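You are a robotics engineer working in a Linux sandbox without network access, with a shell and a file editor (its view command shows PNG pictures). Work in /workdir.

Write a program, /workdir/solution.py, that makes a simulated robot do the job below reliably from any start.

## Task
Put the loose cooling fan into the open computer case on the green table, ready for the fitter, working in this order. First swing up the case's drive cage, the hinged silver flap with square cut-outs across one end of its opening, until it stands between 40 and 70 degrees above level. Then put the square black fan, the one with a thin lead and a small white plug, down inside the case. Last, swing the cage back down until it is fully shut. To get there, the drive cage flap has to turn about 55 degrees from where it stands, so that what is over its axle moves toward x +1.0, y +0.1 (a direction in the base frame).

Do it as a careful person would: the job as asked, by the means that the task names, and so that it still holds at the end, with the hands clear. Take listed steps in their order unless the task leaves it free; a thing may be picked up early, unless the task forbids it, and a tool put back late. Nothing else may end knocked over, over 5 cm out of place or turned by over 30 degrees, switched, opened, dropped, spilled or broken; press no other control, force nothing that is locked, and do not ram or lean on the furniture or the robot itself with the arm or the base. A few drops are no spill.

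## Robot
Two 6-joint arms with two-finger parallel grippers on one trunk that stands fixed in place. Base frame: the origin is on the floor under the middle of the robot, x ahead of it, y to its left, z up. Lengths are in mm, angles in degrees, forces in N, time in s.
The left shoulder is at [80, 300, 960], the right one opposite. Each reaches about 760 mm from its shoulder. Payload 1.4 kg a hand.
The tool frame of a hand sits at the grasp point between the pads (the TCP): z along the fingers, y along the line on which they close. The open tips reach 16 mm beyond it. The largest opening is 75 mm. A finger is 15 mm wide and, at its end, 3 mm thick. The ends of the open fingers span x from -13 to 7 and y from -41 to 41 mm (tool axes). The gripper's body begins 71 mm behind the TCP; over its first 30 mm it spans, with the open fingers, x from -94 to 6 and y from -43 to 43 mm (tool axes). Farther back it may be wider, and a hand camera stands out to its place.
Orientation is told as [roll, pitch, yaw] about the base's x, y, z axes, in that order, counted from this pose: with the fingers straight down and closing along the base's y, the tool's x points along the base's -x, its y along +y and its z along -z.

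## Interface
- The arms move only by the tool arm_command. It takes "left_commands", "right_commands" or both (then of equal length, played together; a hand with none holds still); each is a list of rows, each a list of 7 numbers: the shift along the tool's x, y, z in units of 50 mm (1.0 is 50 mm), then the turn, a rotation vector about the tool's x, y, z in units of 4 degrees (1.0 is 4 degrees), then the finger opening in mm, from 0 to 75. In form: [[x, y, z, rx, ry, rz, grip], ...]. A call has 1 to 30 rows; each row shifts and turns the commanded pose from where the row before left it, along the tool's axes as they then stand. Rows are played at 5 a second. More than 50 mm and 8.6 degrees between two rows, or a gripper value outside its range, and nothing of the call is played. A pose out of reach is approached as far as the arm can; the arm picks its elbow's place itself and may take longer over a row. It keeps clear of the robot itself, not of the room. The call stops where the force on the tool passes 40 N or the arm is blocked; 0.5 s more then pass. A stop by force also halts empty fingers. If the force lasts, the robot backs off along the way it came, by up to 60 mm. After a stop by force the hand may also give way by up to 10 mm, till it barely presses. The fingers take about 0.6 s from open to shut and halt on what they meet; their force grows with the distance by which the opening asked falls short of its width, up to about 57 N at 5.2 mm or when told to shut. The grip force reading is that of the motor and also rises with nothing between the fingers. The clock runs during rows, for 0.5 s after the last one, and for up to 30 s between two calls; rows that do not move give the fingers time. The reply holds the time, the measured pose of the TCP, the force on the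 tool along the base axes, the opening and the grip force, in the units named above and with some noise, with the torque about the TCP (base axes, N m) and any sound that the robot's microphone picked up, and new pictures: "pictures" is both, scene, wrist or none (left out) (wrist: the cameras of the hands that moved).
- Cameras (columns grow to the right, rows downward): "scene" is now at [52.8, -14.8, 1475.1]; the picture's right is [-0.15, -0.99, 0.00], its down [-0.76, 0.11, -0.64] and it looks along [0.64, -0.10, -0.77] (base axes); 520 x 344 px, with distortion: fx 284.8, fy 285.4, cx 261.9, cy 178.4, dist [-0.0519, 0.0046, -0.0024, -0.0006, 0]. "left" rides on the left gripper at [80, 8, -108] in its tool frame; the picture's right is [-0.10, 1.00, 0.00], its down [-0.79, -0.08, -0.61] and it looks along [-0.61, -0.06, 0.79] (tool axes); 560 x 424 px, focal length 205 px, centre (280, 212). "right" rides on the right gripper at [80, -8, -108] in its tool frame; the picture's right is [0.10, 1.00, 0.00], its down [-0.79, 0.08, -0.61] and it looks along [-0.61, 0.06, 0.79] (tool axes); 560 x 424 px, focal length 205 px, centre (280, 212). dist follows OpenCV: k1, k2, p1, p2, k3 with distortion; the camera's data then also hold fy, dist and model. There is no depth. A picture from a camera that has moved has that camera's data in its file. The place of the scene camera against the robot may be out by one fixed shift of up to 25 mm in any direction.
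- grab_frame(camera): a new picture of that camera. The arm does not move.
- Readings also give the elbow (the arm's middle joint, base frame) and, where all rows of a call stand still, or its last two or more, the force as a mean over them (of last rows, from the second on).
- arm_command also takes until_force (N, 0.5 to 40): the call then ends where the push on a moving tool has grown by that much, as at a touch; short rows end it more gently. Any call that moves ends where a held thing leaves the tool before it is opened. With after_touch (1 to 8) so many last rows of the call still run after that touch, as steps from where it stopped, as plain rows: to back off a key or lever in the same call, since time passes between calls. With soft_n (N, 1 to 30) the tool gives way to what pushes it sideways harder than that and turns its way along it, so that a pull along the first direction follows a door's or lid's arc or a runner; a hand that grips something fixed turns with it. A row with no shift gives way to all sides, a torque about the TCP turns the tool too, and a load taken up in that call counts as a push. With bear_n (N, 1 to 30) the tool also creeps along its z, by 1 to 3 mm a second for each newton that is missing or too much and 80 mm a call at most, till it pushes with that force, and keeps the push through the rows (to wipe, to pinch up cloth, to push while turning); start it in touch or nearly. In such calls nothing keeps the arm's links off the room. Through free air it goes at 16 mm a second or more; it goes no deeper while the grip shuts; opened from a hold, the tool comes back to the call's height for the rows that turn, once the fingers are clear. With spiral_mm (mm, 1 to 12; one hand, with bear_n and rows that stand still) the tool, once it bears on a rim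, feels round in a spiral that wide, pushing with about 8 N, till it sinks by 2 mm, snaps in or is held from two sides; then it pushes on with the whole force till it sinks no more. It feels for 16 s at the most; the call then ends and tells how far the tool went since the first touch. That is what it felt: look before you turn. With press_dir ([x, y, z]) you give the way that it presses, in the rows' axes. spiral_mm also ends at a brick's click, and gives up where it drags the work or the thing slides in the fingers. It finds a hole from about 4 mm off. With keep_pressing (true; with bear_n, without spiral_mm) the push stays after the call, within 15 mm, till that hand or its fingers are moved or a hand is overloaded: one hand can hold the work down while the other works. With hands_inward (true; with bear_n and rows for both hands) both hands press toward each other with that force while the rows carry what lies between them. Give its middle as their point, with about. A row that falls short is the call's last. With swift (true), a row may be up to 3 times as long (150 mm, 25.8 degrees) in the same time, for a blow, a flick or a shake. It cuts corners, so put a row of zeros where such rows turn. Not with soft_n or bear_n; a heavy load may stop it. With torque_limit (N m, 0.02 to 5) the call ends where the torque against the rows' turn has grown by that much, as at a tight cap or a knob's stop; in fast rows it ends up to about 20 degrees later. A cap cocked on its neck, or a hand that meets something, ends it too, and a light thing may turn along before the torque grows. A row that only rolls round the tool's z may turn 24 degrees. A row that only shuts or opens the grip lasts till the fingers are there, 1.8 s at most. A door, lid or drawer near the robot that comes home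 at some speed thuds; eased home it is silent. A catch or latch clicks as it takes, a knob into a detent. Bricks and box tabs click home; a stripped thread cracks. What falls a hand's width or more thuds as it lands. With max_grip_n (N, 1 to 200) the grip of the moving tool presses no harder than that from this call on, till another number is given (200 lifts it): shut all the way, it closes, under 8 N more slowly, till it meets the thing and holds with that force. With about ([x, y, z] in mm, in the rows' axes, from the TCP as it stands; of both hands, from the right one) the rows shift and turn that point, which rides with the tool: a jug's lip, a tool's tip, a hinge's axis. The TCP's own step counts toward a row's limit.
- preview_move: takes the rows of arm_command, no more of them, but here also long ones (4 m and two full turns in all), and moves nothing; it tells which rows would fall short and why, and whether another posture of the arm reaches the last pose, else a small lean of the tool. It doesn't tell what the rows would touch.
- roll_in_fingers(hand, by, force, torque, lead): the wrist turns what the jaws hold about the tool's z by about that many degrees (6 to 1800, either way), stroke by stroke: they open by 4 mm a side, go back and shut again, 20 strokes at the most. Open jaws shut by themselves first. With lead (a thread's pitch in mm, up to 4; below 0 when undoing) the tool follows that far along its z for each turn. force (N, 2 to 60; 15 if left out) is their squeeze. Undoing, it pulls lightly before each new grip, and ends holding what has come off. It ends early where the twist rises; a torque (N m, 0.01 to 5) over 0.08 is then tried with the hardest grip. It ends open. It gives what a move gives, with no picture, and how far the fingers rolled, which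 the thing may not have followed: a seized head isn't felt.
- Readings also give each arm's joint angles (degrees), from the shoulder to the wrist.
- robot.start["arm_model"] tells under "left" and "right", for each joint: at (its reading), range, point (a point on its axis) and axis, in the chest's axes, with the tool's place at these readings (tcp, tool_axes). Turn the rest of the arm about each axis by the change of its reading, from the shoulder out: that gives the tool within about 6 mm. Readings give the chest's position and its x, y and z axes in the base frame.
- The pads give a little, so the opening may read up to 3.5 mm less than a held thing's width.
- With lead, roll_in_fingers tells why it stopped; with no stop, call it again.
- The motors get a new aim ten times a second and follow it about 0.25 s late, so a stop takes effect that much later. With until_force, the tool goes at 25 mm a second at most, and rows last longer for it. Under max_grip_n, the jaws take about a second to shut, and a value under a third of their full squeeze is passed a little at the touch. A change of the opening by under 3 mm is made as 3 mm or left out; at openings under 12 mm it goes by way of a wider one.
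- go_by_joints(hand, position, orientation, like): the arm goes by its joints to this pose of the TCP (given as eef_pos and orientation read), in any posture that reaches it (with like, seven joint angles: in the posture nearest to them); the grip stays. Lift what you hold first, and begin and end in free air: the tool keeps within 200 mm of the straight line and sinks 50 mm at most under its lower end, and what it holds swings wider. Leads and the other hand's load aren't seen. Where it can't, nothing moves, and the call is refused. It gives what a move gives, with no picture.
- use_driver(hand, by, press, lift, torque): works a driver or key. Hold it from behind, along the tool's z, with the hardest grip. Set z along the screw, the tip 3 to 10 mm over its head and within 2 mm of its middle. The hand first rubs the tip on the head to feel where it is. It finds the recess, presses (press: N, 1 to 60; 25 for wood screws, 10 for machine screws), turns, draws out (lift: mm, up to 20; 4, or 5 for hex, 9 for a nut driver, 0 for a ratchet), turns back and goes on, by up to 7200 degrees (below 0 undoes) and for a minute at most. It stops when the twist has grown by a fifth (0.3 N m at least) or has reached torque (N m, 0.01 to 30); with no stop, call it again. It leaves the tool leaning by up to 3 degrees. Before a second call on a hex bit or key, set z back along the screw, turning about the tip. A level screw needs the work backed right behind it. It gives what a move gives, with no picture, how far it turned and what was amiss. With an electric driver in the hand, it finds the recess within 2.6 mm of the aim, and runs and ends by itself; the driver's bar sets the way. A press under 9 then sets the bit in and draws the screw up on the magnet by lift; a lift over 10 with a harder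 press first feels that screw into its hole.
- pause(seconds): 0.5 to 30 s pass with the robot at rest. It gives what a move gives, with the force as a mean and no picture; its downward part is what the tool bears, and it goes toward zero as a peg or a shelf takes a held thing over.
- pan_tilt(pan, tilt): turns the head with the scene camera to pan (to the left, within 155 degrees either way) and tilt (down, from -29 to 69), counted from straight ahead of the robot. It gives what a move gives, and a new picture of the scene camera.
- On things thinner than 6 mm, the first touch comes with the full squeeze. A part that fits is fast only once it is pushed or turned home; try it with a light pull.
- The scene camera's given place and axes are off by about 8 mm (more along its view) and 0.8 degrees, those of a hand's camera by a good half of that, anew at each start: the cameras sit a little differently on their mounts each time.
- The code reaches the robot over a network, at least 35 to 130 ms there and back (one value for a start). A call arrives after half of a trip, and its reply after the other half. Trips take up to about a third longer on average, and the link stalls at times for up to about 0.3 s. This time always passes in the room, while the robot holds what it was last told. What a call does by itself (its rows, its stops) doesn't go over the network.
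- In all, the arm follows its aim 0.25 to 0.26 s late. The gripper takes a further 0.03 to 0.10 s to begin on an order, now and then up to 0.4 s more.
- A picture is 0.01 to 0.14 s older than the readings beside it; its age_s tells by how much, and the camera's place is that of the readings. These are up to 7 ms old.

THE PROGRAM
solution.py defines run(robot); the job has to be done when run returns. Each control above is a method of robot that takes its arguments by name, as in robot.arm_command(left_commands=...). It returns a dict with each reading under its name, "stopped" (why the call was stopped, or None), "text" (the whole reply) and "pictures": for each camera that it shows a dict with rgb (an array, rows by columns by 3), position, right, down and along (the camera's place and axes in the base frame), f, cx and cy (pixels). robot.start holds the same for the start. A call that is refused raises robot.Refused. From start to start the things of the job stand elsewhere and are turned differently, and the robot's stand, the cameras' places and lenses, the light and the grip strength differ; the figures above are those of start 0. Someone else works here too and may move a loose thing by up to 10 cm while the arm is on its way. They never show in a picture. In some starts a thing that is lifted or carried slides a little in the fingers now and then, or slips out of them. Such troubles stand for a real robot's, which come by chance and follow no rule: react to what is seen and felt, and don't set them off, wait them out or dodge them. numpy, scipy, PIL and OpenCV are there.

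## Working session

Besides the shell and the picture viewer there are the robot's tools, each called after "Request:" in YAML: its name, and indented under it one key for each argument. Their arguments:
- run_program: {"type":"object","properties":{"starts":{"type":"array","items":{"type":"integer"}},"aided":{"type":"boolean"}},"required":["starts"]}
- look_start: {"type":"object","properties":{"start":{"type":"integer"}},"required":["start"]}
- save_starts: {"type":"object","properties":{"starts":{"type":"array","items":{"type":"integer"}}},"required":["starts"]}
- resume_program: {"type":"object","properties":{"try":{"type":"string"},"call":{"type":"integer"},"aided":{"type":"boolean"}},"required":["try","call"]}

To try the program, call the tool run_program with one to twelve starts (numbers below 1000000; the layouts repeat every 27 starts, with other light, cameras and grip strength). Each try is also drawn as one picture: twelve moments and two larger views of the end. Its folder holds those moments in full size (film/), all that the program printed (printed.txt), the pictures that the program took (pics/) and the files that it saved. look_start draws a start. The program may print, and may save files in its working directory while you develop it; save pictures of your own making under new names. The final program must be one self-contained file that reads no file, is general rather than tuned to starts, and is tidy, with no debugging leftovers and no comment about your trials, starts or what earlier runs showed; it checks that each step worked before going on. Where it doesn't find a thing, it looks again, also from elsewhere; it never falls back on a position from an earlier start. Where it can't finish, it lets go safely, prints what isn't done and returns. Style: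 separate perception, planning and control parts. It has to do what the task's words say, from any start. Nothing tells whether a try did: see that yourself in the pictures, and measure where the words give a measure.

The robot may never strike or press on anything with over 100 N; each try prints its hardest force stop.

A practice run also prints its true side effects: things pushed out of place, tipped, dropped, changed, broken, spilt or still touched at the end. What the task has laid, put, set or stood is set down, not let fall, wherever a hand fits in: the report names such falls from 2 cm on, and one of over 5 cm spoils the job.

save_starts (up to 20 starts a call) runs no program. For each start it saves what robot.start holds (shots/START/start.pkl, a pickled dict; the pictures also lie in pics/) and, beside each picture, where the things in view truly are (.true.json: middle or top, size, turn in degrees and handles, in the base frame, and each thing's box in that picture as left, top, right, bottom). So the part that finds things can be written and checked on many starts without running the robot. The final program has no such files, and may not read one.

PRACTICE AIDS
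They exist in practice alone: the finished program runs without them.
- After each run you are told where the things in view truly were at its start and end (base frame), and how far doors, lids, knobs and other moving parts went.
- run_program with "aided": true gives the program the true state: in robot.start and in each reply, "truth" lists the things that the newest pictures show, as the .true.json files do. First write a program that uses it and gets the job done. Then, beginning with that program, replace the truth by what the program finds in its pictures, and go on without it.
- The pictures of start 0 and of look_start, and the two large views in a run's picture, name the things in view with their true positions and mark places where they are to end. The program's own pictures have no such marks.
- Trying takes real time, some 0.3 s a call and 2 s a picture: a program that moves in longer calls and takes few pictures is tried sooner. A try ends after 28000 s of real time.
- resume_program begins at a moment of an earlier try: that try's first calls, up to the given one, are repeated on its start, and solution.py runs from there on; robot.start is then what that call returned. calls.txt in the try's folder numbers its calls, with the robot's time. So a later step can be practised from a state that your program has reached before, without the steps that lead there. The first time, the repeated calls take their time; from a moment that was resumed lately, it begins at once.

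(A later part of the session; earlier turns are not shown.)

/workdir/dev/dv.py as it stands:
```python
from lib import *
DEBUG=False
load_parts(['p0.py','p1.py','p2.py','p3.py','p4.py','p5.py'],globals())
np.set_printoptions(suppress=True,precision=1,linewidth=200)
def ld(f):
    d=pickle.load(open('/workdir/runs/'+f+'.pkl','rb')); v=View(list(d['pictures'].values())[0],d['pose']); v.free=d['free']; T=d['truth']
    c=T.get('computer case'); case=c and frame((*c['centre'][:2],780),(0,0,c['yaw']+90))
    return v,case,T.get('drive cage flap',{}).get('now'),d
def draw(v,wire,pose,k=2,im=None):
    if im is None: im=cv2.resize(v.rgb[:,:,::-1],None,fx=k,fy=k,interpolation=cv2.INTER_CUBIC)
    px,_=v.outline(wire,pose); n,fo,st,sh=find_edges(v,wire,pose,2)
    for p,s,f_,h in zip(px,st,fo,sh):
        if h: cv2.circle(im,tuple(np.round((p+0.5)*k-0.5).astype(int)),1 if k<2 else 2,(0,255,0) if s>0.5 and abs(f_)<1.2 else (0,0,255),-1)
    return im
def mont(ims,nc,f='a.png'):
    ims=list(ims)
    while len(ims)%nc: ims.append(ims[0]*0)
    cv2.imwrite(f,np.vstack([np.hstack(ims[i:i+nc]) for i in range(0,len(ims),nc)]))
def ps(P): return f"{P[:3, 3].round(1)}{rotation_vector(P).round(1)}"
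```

Request:
run_program:
  starts: [55,59]
  aided: true

```text
start 55: the program ran to its end; ended at 221 s after 77 calls; force stops 0; side effects: case fan is still touched; picture: runs/030_start55/film.png
truly, at the start (base frame, mm): drive cage flap middle [747.0, 86.0, 932.0], turned to -0.0 degrees (shut 0.0, open 95.0); case fan middle [535.0, -217.0, 792.0], turned -17.0 degrees; computer case middle [656.0, 99.0, 860.0], turned -86.0 degrees; fan lead middle [528.0, -287.0, 781.0]; fan rotor middle [535.0, -217.0, 794.0], turned to -0.0 degrees (shut 0.0, open 360.0); power supply fan rotor middle [481.0, 209.0, 883.0], turned to 0.0 degrees (shut 0.0, open 360.0); fan plug middle [570.0, -303.0, 783.0], turned 180.0 degrees; kitchen scale tare button middle [544.0, 365.0, 799.0], slid to -0.0 (shut 0.0, open 2.0); card slot cover middle [491.0, -23.0, 841.0], turned -86.0 degrees; kitchen scale middle [630.0, 420.0, 789.0], turned -90.0 degrees; processor fan rotor middle [587.0, 73.0, 844.0], turned to -0.0 degrees (shut 0.0, open 360.0); dust brush middle [777.0, -410.0, 786.0], turned -180.0 degrees; pass stamp middle [780.0, -230.0, 815.0], turned -100.0 degrees; low-profile memory module middle [659.0, 79.0, 805.0], turned -86.0 degrees; top grey drawer cabinet drawer middle [628.0, -430.0, 537.0], slid to 0.0 (shut 0.0, open 315.0)
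truly, at the end (base frame, mm): drive cage flap middle [747.0, 86.0, 932.0], turned to -0.0 degrees (shut 0.0, open 95.0); case fan middle [574.0, -255.0, 821.0], turned 168.0 degrees; computer case middle [656.0, 99.0, 860.0], turned -86.0 degrees; fan lead middle [518.0, -244.0, 808.0]; fan plug middle [525.0, -258.0, 783.0], turned 119.0 degrees; pass stamp middle [780.0, -230.0, 815.0], turned -100.0 degrees; dust brush middle [777.0, -410.0, 786.0], turned -180.0 degrees; card slot cover middle [491.0, -23.0, 841.0], turned -86.0 degrees; processor fan rotor middle [587.0, 73.0, 844.0], turned to -0.0 degrees (shut 0.0, open 360.0); low-profile memory module middle [659.0, 79.0, 805.0], turned -86.0 degrees; graphics card middle [792.0, -542.0, 787.0], turned -180.0 degrees; top blue drawer cabinet drawer middle [628.0, -90.0, 537.0], slid to 0.0 (shut 0.0, open 315.0); power supply fan rotor middle [481.0, 209.0, 883.0], turned to 0.0 degrees (shut 0.0, open 360.0); top grey drawer cabinet drawer middle [628.0, -430.0, 537.0], slid to 0.0 (shut 0.0, open 315.0); kitchen scale tare button middle [544.0, 365.0, 799.0], slid to -0.0 (shut 0.0, open 2.0); spare slot cover middle [986.0, -209.0, 791.0], turned 177.0 degrees
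truly, parts that move: drive cage flap turns from 0 (shut) to 95 (open) degrees: -0 at the start, -0 to -0 on the way, -0 at the end; fan rotor turns from 0 (shut) to 360 (open) degrees: -0 at the start, -14.7 to 2 on the way, 1.8 at the end; power supply fan rotor turns from 0 (shut) to 360 (open) degrees: 0 at the start, 0 to 0 on the way, 0 at the end; kitchen scale tare button slides from 0 (shut) to 2 (open) mm: -0 at the start, -0 to -0 on the way, -0 at the end; processor fan rotor turns from 0 (shut) to 360 (open) degrees: -0 at the start, -0 to -0 on the way, -0 at the end; top grey drawer cabinet drawer slides from 0 (shut) to 315 (open) mm: 0 at the start, 0 to 0 on the way, 0 at the end; top blue drawer cabinet drawer slides from 0 (shut) to 315 (open) mm: 0 at the start, 0 to 0 on the way, 0 at the end; second blue drawer cabinet drawer slides from 0 (shut) to 315 (open) mm: 0 at the start, 0 to 0 on the way, 0 at the end

start 59: the program ran to its end; ended at 493 s after 193 calls; force stops 0; side effects: none; picture: runs/030_start59/film.png
truly, at the start (base frame, mm): drive cage flap middle [775.0, 61.0, 932.0], turned to -0.0 degrees (shut 0.0, open 95.0); case fan middle [664.0, -275.0, 792.0], turned -43.0 degrees; computer case middle [685.0, 82.0, 860.0], turned -90.0 degrees; power supply fan rotor middle [519.0, 204.0, 883.0], turned to 0.0 degrees (shut 0.0, open 360.0); kitchen scale tare button middle [544.0, 365.0, 799.0], slid to -0.0 (shut 0.0, open 2.0); fan plug middle [570.0, -303.0, 782.0], turned -180.0 degrees; fan lead middle [577.0, -252.0, 790.0]; kitchen scale middle [630.0, 420.0, 789.0], turned -90.0 degrees; fan rotor middle [664.0, -275.0, 794.0], turned to -0.0 degrees (shut 0.0, open 360.0); card slot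 cover middle [512.0, -28.0, 841.0], turned -90.0 degrees; processor fan rotor middle [614.0, 61.0, 844.0], turned to -0.0 degrees (shut 0.0, open 360.0); low-profile memory module middle [687.0, 62.0, 805.0], turned -90.0 degrees; pass stamp middle [780.0, -230.0, 815.0], turned -100.0 degrees; dust brush middle [777.0, -410.0, 786.0], turned -180.0 degrees; top grey drawer cabinet drawer middle [628.0, -430.0, 537.0], slid to 0.0 (shut 0.0, open 315.0)
truly, at the end (base frame, mm): drive cage flap middle [775.0, 61.0, 932.0], turned to -0.0 degrees (shut 0.0, open 95.0); case fan middle [617.0, -318.0, 792.0], turned -96.0 degrees; computer case middle [685.0, 82.0, 860.0], turned -90.0 degrees; fan rotor middle [617.0, -318.0, 794.0], turned to 169.2 degrees (shut 0.0, open 360.0); fan plug middle [548.0, -369.0, 783.0], turned -153.0 degrees; fan lead middle [548.0, -297.0, 806.0]; dust brush middle [777.0, -410.0, 786.0], turned -180.0 degrees; pass stamp middle [780.0, -230.0, 815.0], turned -100.0 degrees; graphics card middle [792.0, -542.0, 787.0], turned -180.0 degrees; top grey drawer cabinet drawer middle [628.0, -430.0, 537.0], slid to 0.0 (shut 0.0, open 315.0); card slot cover middle [512.0, -28.0, 841.0], turned -90.0 degrees; parts bin middle [990.0, -380.0, 842.0], turned -90.0 degrees; kitchen scale tare button middle [544.0, 365.0, 799.0], slid to -0.0 (shut 0.0, open 2.0); power supply fan rotor middle [519.0, 204.0, 883.0], turned to 0.0 degrees (shut 0.0, open 360.0); spare slot cover middle [986.0, -209.0, 791.0], turned 177.0 degrees; second grey drawer cabinet drawer middle [628.0, -430.0, 441.0], slid to 0.0 (shut 0.0, open 315.0)
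truly, parts that move: drive cage flap turns from 0 (shut) to 95 (open) degrees: -0 at the start, -0 to -0 on the way, -0 at the end; power supply fan rotor turns from 0 (shut) to 360 (open) degrees: 0 at the start, 0 to 0 on the way, 0 at the end; kitchen scale tare button slides from 0 (shut) to 2 (open) mm: -0 at the start, -0 to -0 on the way, -0 at the end; fan rotor turns from 0 (shut) to 360 (open) degrees: -0 at the start, -95.5 to 179.3 on the way, 169.2 at the end; processor fan rotor turns from 0 (shut) to 360 (open) degrees: -0 at the start, -0 to -0 on the way, -0 at the end; top grey drawer cabinet drawer slides from 0 (shut) to 315 (open) mm: 0 at the start, 0 to 0 on the way, 0 at the end; top blue drawer cabinet drawer slides from 0 (shut) to 315 (open) mm: 0 at the start, 0 to 0 on the way, 0 at the end; second grey drawer cabinet drawer slides from 0 (shut) to 315 (open) mm: 0 at the start, 0 to 0 on the way, 0 at the end
```

```bash
cd /workdir/runs; for d in 030_start55 030_start59; do grep -v "calib\|scene" $d/log.txt | sed 's/  */ /g; s/plug.*//' | cut -c1-170; echo; done
```

```text
clasp (0, 38) 18
 spot [ 556 -242] 1.0
 spot [ 796 -582] 0.9
 spot [ 896 -750] 0.63
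 spot [ 552 -210] 0.96
 spot [ 768 -554] 0.86
 spot [ 888 -226] 0.52
 fan fit 3 0.72 192 [ 542.3 -211.8 783. ][-1. -1.7 69.9]
 true [535.0, -217.0, 792.0] y-17.0 t0 
standing 16 180 180 35 90 [ 20. -40. -15.]
 fan fit 4 0.81 192 [ 535.2 -216.6 784.1][ 1.5 0.2 -109.3] [ 6.9 -5. 1.4][-1. 0.4 0.8] true [535.0, -217.0, 792.0] y-17.0 t0
 fan fit 5 0.8 184 [ 535.1 -217.5 783.4][ 1.3 0.1 -109.3] [ 0.9 0.1 -0.7][-0.1 -0.2 0. ] true [535.0, -217.0, 792.0] y-17.0 t0 
pinched 1.4 [ 4.3 4.5 -0.1] [ -7.1 -5.4 -18.6]
 roll 58.6 [0.7 2. 6. ] 1.1 true [566.0, -246.0, 843.0] y-66.0 t88 
 roll 59.8 [-2.3 0.8 -9.9] 1.1 true [562.0, -247.0, 827.0] y-81.0 t88 
 roll 60.6 [ 0.4 -0.4 -14.4] 1.1 true [566.0, -248.0, 823.0] y-66.0 t88 
 roll 61.6 [ 1.7 -0.7 -16.1] 1.1 true [567.0, -248.0, 822.0] y-74.0 t88 
 roll 62.8 [ 1.6 -0.5 -17.4] 1.1 true [567.0, -248.0, 821.0] y-77.0 t88 
stood True true [569.0, -247.0, 821.0] y-94.0 t85 
 fan fit 6 0.58 171 [ 573.3 -236.1 833.8][ -5.2 -122.8 130.4] [-7.2 -6.3 -3.5][ 3.3 -1.1 -0.1] true [569.0, -247.0, 821.0] y-94.0 t85 
clasped 24.5 [-4.1 0.1 -0.2][ 0.2 -0.7 0.3]
X 24.5 [ 573.1 -246.4 927.2][ 2.5 140.1 -5.7] true [567.0, -251.0, 881.0] y-99.0 t85
X 24.5 [ 571.6 -245.5 925.6][ 2.3 140.3 -5.7] true [565.0, -251.0, 879.0] y-101.0 t85
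X 24.5 [ 572.3 -245.9 927.7][ 2.4 139.8 -5.6] true [566.0, -251.0, 881.0] y-96.0 t85
X true [574.0, -254.0, 822.0] y176.0 t90 
 spot [ 796 -582] 0.91
 spot [ 612 -290] 0.66
 spot [ 776 -750] 0.62
 spot [ 948 -598] 0.82
 spot [ 816 -574] 0.76
 spot [ 948 -526] 0.72
 fan fit 13 0.57 192 [ 799.4 -568.6 780. ][-1. -0.8 87. ]
 fan fit 13 0.56 192 [ 784.6 -567.1 784.9][-0.1 0.3 86.7]
 spot [ 728 -538] 0.82
 spot [ 840 -566] 0.41
 fan fit 13 0.33 192 [ 719.5 -531.2 860.4][ -30.8 -117.3 110.9]
 fan fit 13 0.39 192 [ 848.5 -567.9 804.7][-69.2 -68. 68.1]
 fan fit 13 0.38 192 [ 839.1 -566.1 809.5][-72.6 -74.5 65.7]
 true [574.0, -254.0, 822.0] y176.0 t90
 spot [ 948 -390] 0.7
 spot [ 804 -590] 0.58
 spot [ 796 -750] 0.54
 fan fit 14 0.57 192 [ 797.3 -570. 783.6][-2.8 -2.1 87.8]
 fan fit 14 0.36 192 [ 805.7 -736.3 775.5][-0.2 -2. 85.5]
 fan fit 14 0.57 192 [ 789.2 -569.1 782.5][-7.2 -4.7 84.4]
 spot [ 716 -558] 0.75
 spot [ 840 -586] 0.46
 fan fit 14 0.43 165 [ 742.3 -557.5 853.1][-71.5 -75.3 66.9]
 fan fit 14 0.41 192 [ 874.5 -583.9 806.1][-73. -73.3 66.2]
 fan fit 14 0.36 192 [ 842.2 -577.9 818. ][-78.1 -75.9 62.7]
 true [574.0, -254.0, 822.0] y176.0 t90
 spot [ 772 -558] 0.89
 spot [ 600 -230] 0.74
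 spot [ 892 -590] 0.64
 fan fit 15 0.3 192 [ 600.6 -228.2 754.5][ 1.9 -2.2 137.9]
 fan fit 15 0.28 192 [ 586.4 -246.7 786. ][-1. -0.1 47.9]
 spot [ 724 -506] 0.88
 spot [ 588 -242] 0.72
 spot [ 840 -534] 0.69
 fan fit 15 0.69 192 [ 583.3 -237.4 824.9][ -5. -127.1 123.8]
 true [574.0, -254.0, 822.0] y176.0 t90 
 fan fit 16 0.69 159 [ 583.2 -241.9 831.9][ -4.2 -127.2 123.8] [-0.2 -7. 4.2][-0.1 -0.4 -0.3] true [574.0, -254.0, 822.0] y176.0 t90 
clasped 24.5 [-3.4 0.4 0.2][ 0.2 -0.4 0.3]
X again True

clasp (0, 26) 16
 spot [ 652 -306] 1.0
 spot [ 776 -582] 0.9
 spot [ 692 -750] 0.67
 spot [ 668 -274] 0.95
 spot [ 772 -554] 0.89
 spot [ 888 -498] 0.49
 fan fit 3 0.63 192 [ 669.1 -274.4 779.4][ -0.3 2. 134.4]
 true [664.0, -275.0, 792.0] y-43.0 t0 
standing 21 90 180 45 90 [-40. 0. 0.]
 fan fit 4 0.63 192 [ 667.5 -271.7 780.3][ 0.5 -1.2 -134.7] [-0.8 -3. 1. ][0.2 1.4 0.8] true [664.0, -275.0, 792.0] y-43.0 t0
 fan fit 5 0.65 192 [ 667.3 -272.3 780.4][ 0.4 -1. -134.7] [0.6 0.2 0. ][-0.2 -0. 0. ] true [664.0, -275.0, 792.0] y-43.0 t0 
pinched 1.2 [7.3 3.6 1.2] [ -8.8 -5.2 -20.8]
 roll 59.8 [0.8 2.8 7.7] 1.2 true [626.0, -275.0, 844.0] y-46.0 t88 
 roll 60.9 [ -1.7 1.4 -11.5] 1.2 true [623.0, -276.0, 826.0] y-55.0 t89 
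 roll 61.7 [ 0.4 -2. -13.4] 1.2 true [626.0, -279.0, 823.0] y-51.0 t88 
 roll 62.7 [ 1.4 -1.9 -15.8] 1.2 true [627.0, -279.0, 821.0] y-51.0 t88 
 roll 64.0 [ 2.9 -0.5 -17.4] 1.2 true [628.0, -280.0, 820.0] y-87.0 t89 
stood True true [628.0, -280.0, 820.0] y-87.0 t90 
 fan fit 6 0.63 181 [ 634.6 -265.2 816.5][ -2.2 125.1 -126.5] [-2.6 -2.7 2.4][ 0.7 -0.4 -0.8] true [628.0, -280.0, 820.0] y-87.0 t90 
clasped 0.0 [-3. -0.3 1.6][ 0.1 -0.4 0. ]
out true [626.0, -229.0, 792.0] y-87.0 t0 
 spot [ 616 -250] 1.0
 spot [ 772 -586] 0.9
 spot [ 708 -750] 0.67
 spot [ 628 -226] 0.96
 spot [ 776 -546] 0.87
 spot [ 892 -586] 0.43
 fan fit 10 0.65 192 [ 632.8 -227.2 775.9][-1.5 -0.5 90.5]
 true [626.0, -229.0, 792.0] y-87.0 t0 
standing 25 270 0 35 90 [ -20. -100. 30.]
 fan fit 11 0.66 192 [ 631.5 -228.9 780.5][-0.5 -0.8 1.1] [-1.2 -1.7 4.6][0.2 0.4 0.6] true [626.0, -229.0, 792.0] y-87.0 t0 
 fan fit 12 0.66 182 [ 630.7 -227.7 779.9][ 0. -0.6 1.7] [-0.8 1.2 -0.6][0.5 0.2 0.6] true [626.0, -229.0, 792.0] y-87.0 t0 
pinched 1.2 [8.1 2.6 2.1] [-10.7 -3.9 -21.8]
 roll 135.0 [0.4 0.9 4.4] 1.2 true [610.0, -325.0, 835.0] y33.0 t90 
 roll 136.2 [-1.3 0.5 -7.1] 1.2 true [608.0, -325.0, 824.0] y23.0 t89 
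 roll 137.2 [ 1.3 0.4 -8.6] 1.2 true [610.0, -325.0, 823.0] y16.0 t88 
 roll 138.4 [ 1.6 -0.1 -9.2] 1.2 true [610.0, -325.0, 823.0] y10.0 t88 
 roll 139.7 [ 1.8 -0.1 -10.7] 1.2 true [610.0, -325.0, 823.0] y2.0 t87 
stood True true [641.0, -368.0, 792.0] y-51.0 t0 
 fan fit 13 0.32 192 [ 626.8 -368.7 802.6][-94.8 -35. 29.8] [-11.6 -5.1 -30.3][-9.9 -3.3 -1.6] true [641.0, -368.0, 792.0] y-51.0 t0 
out true [641.0, -368.0, 792.0] y-51.0 t0 
 spot [ 776 -582] 0.9
 spot [ 624 -390] 0.87
 spot [ 708 -750] 0.67
 spot [ 768 -566] 0.85
 spot [ 900 -594] 0.47
 spot [ 768 -494] 0.43
 fan fit 16 0.55 192 [ 764.3 -565.3 776.6][-1.2 -0.3 88.4]
 fan fit 16 0.46 192 [ 762.1 -548. 780.6][ 4.5 0.9 117.9]
 fan fit 16 0.57 192 [ 777.8 -566.5 774.9][ 1.6 3.6 86.6]
 spot [ 704 -538] 0.65
 spot [ 808 -542] 0.39
 fan fit 16 0.34 174 [ 737.7 -526.8 845.8][-66.7 -64.6 71.2]
 fan fit 16 0.4 192 [ 839.5 -560.5 797.3][-74.6 -71.6 66.7]
 fan fit 16 0.38 192 [ 824.6 -559.6 804.2][-78.1 -77.7 63.9]
 true [641.0, -368.0, 792.0] y-51.0 t0
 spot [ 768 -566] 0.83
 spot [ 900 -594] 0.48
 spot [ 760 -494] 0.43
 fan fit 17 0.5 192 [ 749.3 -571.7 780.8][-0.7 -0.3 89.2]
 fan fit 17 0.4 182 [ 776.9 -501.7 771.4][-0.6 1.4 86.3]
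 fan fit 17 0.5 192 [ 755.2 -573.1 778.9][-0.9 -1.1 89.8]
 spot [ 688 -558] 0.48
 spot [ 788 -558] 0.4
 fan fit 17 0.37 184 [ 735.2 -553.6 845.2][-67.1 -74.9 70.5]
 fan fit 17 0.4 192 [ 802.9 -565. 817.9][-76.8 -69.4 64.8]
 fan fit 17 0.39 192 [ 798.8 -564.6 819.7][-72.4 -79.2 66.8]
 true [641.0, -368.0, 792.0] y-51.0 t0
 spot [ 772 -566] 0.97
 spot [ 644 -362] 0.85
 spot [ 808 -234] 0.5
 fan fit 18 0.66 192 [ 645.9 -368.7 779. ][ -0.3 1.5 126.9]
 true [641.0, -368.0, 792.0] y-51.0 t0 
standing 16 90 180 35 90 [-60. 40. -15.]
 fan fit 19 0.64 192 [ 644.4 -365.3 780. ][ 0.3 -1.8 -141.9] [-0.9 -3.6 1.1][0.6 0.8 1.2] true [641.0, -368.0, 792.0] y-51.0 t0 
 fan fit 20 0.64 190 [ 643.5 -366.8 779.8][ 0.1 -1.8 -142.1] [ 1.7 0.6 -0.3][-0. -0.1 -0.2] true [641.0, -368.0, 792.0] y-51.0 t0 
pinched 1.4 [12. 1.2 1.7] [-14.3 -2.2 -23.5]
 roll 268.8 [0.8 2.2 6.8] 1.4 true [582.0, -328.0, 839.0] y-99.0 t86 
 roll 270.0 [-1.2 -0.1 -4.1] 1.4 true [581.0, -330.0, 829.0] y-112.0 t87 
 roll 271.0 [ 2.2 -1.7 -6.6] 1.4 true [583.0, -331.0, 827.0] y-157.0 t87 
 roll 272.2 [ 3.8 -5.1 -10.4] 1.4 true [584.0, -333.0, 826.0] y148.0 t91 
STOPPED right stopped in row 3 (right hand): the held thing left the tool; the commanded pose is now the measured one [-0.4, -1.0, 2.1]
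 roll 273.0 [ -2.4 -2.1 -36.6] 0.0 true [583.0, -334.0, 825.0] y112.0 t97 
stood False true [604.0, -366.0, 792.0] y-139.0 t0 
out true [604.0, -366.0, 792.0] y-139.0 t0 
 spot [ 596 -394] 0.99
 spot [ 776 -586] 0.91
 spot [ 696 -750] 0.67
 spot [ 604 -366] 0.94
 spot [ 760 -578] 0.59
 spot [ 808 -234] 0.51
 fan fit 23 0.66 192 [ 607.2 -367.3 778.8][ 0.2 1.8 130. ]
 true [604.0, -366.0, 792.0] y-139.0 t0 
standing 13 0 180 35 90 [0. 0. 0.]
 fan fit 24 0.7 192 [ 607.7 -366.3 780.4][ -1.3 0.1 130.6] [ 0.3 -1. 1.6][-1.7 0.5 0.6] true [604.0, -366.0, 792.0] y-139.0 t0 
 fan fit 25 0.69 186 [ 607.3 -368. 780.9][ -1.2 -0.3 130.5] [-1. 1.4 0.5][-0.3 -0.2 -0.1] true [604.0, -366.0, 792.0] y-139.0 t0 
pinched 1.2 [ 3.3 -5.2 1.4] [ -4.6 3.2 -20.9]
 roll 330.5 [0.9 2.2 8.1] 1.2 true [605.0, -368.0, 843.0] y140.0 t90 
 roll 331.6 [-0.4 -0.6 -9.6] 1.2 true [604.0, -370.0, 825.0] y52.0 t90 
 roll 332.4 [ 0.1 -0.4 -14.5] 1.2 true [604.0, -371.0, 820.0] y-3.0 t90 
 roll 333.4 [ 0.6 -0.5 -15.5] 1.2 true [605.0, -371.0, 820.0] y-56.0 t90 
 roll 334.7 [ 0.6 -0.9 -16.2] 1.2 true [605.0, -371.0, 820.0] y109.0 t90 
stood True true [605.0, -371.0, 820.0] y-97.0 t90 
 fan fit 26 0.59 178 [ 613.5 -358.1 817.6][ -9.1 -122.7 124.1] [-3.3 6.5 1.9][ 0.3 1.1 -1. ] true [605.0, -371.0, 820.0] y-97.0 t90 
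clasped 24.0 [-2.4 1.8 -0.7][ 0. -0.2 0. ]
 TEXT 357.6 right hand out of reach, approached as far as the arm can: row 3 (row 3: the arm can't take that pose from this posture; short by 8.0 mm and 0.0 degrees)
 TEXT 357.6 right hand out of reach, approached as far as the arm can: row 3 (row 3: the arm can't take that pose from this posture; short by 8.0 mm and 0.0 degrees)
STOPPED right None [-4.1, 0.0, -0.2]
X 24.0 [ 611. -369. 942.][ 10.5 153.3 -3.4] true [603.0, -370.0, 909.0] y-33.0 t88
 TEXT 362.2 right hand out of reach, approached as far as the arm can: row 3 (row 3: the arm can't take that pose from this posture; short by 12.0 mm and 0.0 degrees)
 TEXT 362.2 right hand out of reach, approached as far as the arm can: row 3 (row 3: the arm can't take that pose from this posture; short by 12.0 mm and 0.0 degrees)
STOPPED right None [-6.3, 1.0, -0.1]
X 24.0 [ 616.6 -369.5 943.8][ 10.4 151.9 -3.3] true [610.0, -371.0, 911.0] y-25.0 t88
 TEXT 366.4 right hand out of reach, approached as far as the arm can: row 1 (row 1: the arm can't take that pose from this posture; short by 5.0 mm and 1.0 degrees)
 TEXT 366.4 right hand out of reach, approached as far as the arm can: row 1 (row 1: the arm can't take that pose from this posture; short by 5.0 mm and 1.0 degrees)
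STOPPED right None [-2.5, -0.2, 0.8]
X 24.0 [ 613. -368.4 942.8][ 10.4 152.9 -3.4] true [605.0, -370.0, 910.0] y-30.0 t88 
X true [612.0, -372.0, 820.0] y-96.0 t90 
 spot [ 772 -586] 0.9
 spot [ 620 -414] 0.72
 spot [ 700 -750] 0.67
 spot [ 768 -566] 0.85
 spot [ 900 -594] 0.46
 spot [ 764 -494] 0.39
 fan fit 33 0.55 192 [ 763.6 -567. 775.8][-0.9 -0.7 88.9]
 fan fit 33 0.45 192 [ 749.5 -511.2 779.3][ 2.3 1. 92.8]
 fan fit 33 0.55 192 [ 764.1 -567.1 775.6][-1.1 -0.6 88.5]
 spot [ 696 -542] 0.62
 spot [ 800 -546] 0.38
 fan fit 33 0.37 168 [ 732.5 -531. 848.7][-71.7 -68.3 64.8]
 fan fit 33 0.41 192 [ 846.6 -570. 795.9][-81.5 -65.3 62.2]
 fan fit 33 0.34 191 [ 790.1 -548.2 818.2][-49.9 -92.3 89.8]
 true [612.0, -372.0, 820.0] y-96.0 t90
 spot [ 768 -570] 0.83
 spot [ 900 -598] 0.48
 spot [ 764 -498] 0.47
 fan fit 34 0.54 192 [ 779.1 -565.9 770.8][-2.1 -3.2 92. ]
 fan fit 34 0.41 181 [ 769.8 -505.5 773.2][-1.8 3. 89.2]
 fan fit 34 0.54 192 [ 779.3 -566. 770.7][-2. -3.4 92.4]
 spot [ 688 -558] 0.52
 spot [ 788 -562] 0.4
 fan fit 34 0.36 181 [ 732.8 -554.1 845.9][-67.8 -73.5 70.3]
 fan fit 34 0.34 192 [ 795.4 -569.1 817.4][-83.9 -51.9 51.3]
 fan fit 34 0.34 192 [ 796.1 -572.6 817.5][-78.6 -61.6 58.5]
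 true [612.0, -372.0, 820.0] y-96.0 t90
 spot [ 616 -366] 0.6
 spot [ 772 -498] 0.55
 spot [ 688 -370] 0.55
 fan fit 35 0.28 192 [ 627. -379. 764.][ 1. 1.5 112.9]
 fan fit 35 0.37 192 [ 662.7 -365.3 728.4][ -1.6 0.9 113.1]
 fan fit 35 0.3 192 [ 611.6 -385.6 785.4][-1.2 0.7 22.8]
 spot [ 624 -374] 0.6
 spot [ 612 -654] 0.43
 spot [ 808 -410] 0.37
 fan fit 35 0.65 192 [ 622. -359.7 816.2][ -6.6 -124.7 124.3]
 true [612.0, -372.0, 820.0] y-96.0 t90 
 fan fit 36 0.57 184 [ 620.7 -361.1 816.1][ -8.2 -122.8 124.5] [1.1 0.1 1.5][1. 1.5 0.1] true [612.0, -372.0, 820.0] y-96.0 t90 
clasped 0.0 [-2.9 0. 0.7][-0.1 -0.3 0.1]
X again False
```

```bash
cd /workdir/dev; cat > e27.py <<'E'
from dv import *
import sys
ims=[]
for a in sys.argv[1:]:
    v,case,fl,d=ld(a); im=cv2.resize(v.rgb[:,:,::-1].copy(),(560,424)); im=(255*(im/255.)**0.7).astype(np.uint8)
    cv2.putText(im,a,(5,20),0,0.6,(0,255,255),2); ims.append(im)
mont(ims,3)
E
python3 e27.py 030_start59/v06 030_start59/v07 030_start59/v27 030_start59/v36 030_start59/v37 030_start55/v07; awk '$1==1 && $2>66 && $2<82' ../runs/030_start59/joints.txt | awk '{printf "%s w%s aim %.1f %.1f %.1f %.1f %.1f %.1f | %.1f %.1f %.1f %.1f %.1f %.1f\n",$2,$4,$5,$6,$7,$8,$9,$10,$11,$12,$13,$14,$15,$16}'
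```

```text
66.4 w20.4 aim -18.6 73.2 66.3 -50.4 63.7 88.7 | -18.5 72.7 66.5 -51.2 63.4 88.9
67.3 w20.4 aim -20.6 74.3 62.8 -48.3 65.7 88.9 | -20.4 73.6 63.2 -48.7 65.2 88.7
69.1 w20.4 aim -22.6 65.9 64.0 -41.8 67.8 89.5 | -22.4 67.0 64.1 -41.9 67.2 88.8
73.8 w74.9 aim -6.9 54.7 33.8 64.5 4.1 -8.0 | -7.0 55.0 32.5 65.1 4.5 -7.7
74.5 w74.9 aim -6.9 54.7 33.8 64.5 4.1 -8.0 | -7.0 55.0 32.7 65.0 4.4 -7.7
78.2 w74.9 aim 2.6 53.0 34.8 66.2 -0.8 -0.5 | 2.5 53.1 36.1 65.2 -0.5 -0.5
79.1 w74.9 aim 2.7 53.8 32.1 67.3 -1.0 -0.2 | 2.5 53.1 32.9 66.5 -0.6 -0.4
80.3 w74.9 aim 2.7 58.9 29.5 65.7 -1.0 -0.1 | 2.5 58.2 30.0 65.9 -0.6 -0.4
81.2 w74.9 aim 2.7 64.0 25.3 64.3 -0.9 -0.1 | 2.5 63.1 26.0 64.1 -0.6 -0.4
```

View /workdir/dev/a.png

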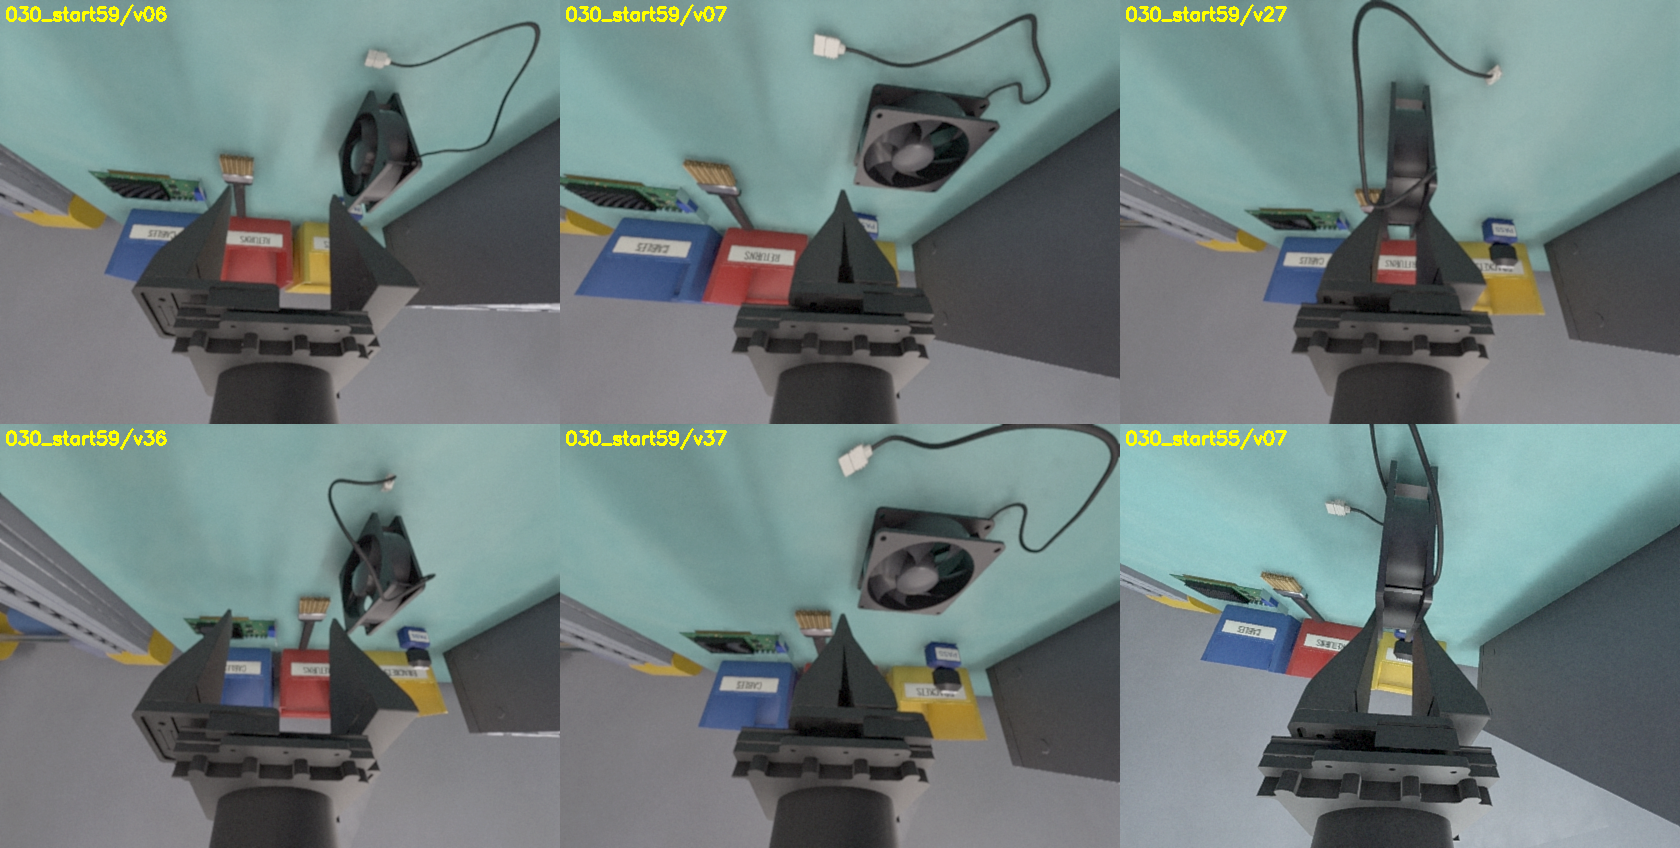

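```bash
cd /workdir/dev; ls; cat b.sh mk.sh; wc -l p?.py dbg.py
```

```text
a.png
avg.py
b.png
b.sh
ba.pkl
ba.py
base.py
casefit.py
dbg.py
dv.py
e1.py
e10.py
e11.py
e12.py
e13.py
e14.py
e15.py
e16.py
e17.py
e18.py
e19.py
e2.py
e20.py
e21.py
e22.py
e23.py
e24.py
e25.py
e26.py
e27.py
e3.py
e4.py
e5.py
e6.py
e7.py
e8.py
e9.py
fanfit.py
fin.py
fing.py
fingba.py
geo.py
hand.py
kin.py
lib.py
log.txt
m0.png
m1.png
m2.png
mk.sh
mock.py
mockpatch.py
mont.py
old
old2
old3
p0.py
p1.py
p2.py
p3.py
p4.py
p5.py
p6.py
p7.py
plot.py
pnp1.py
poses.pkl
ref.pkl
show.py
sweep.py
t1.py
t10.py
t11.py
t12.py
t2.py
t3.py
t4.py
t5.py
t6.py
t7.py
t8.py
t9.py
tab.py
x1.py
x2.py
x3.py
x4.py
x5.py
x6.py
x7.py
zoom.py
#!/bin/bash
cd /workdir/dev; ./mk.sh p0.py p1.py p2.py p3.py p4.py p5.py p6.py dbg.py p7.py
#!/bin/bash
cd /workdir/dev; cat "$@" > ../solution.py
  103 p0.py
  122 p1.py
  211 p2.py
  123 p3.py
  108 p4.py
  277 p5.py
  114 p6.py
  336 p7.py
   47 dbg.py
 1441 total
```

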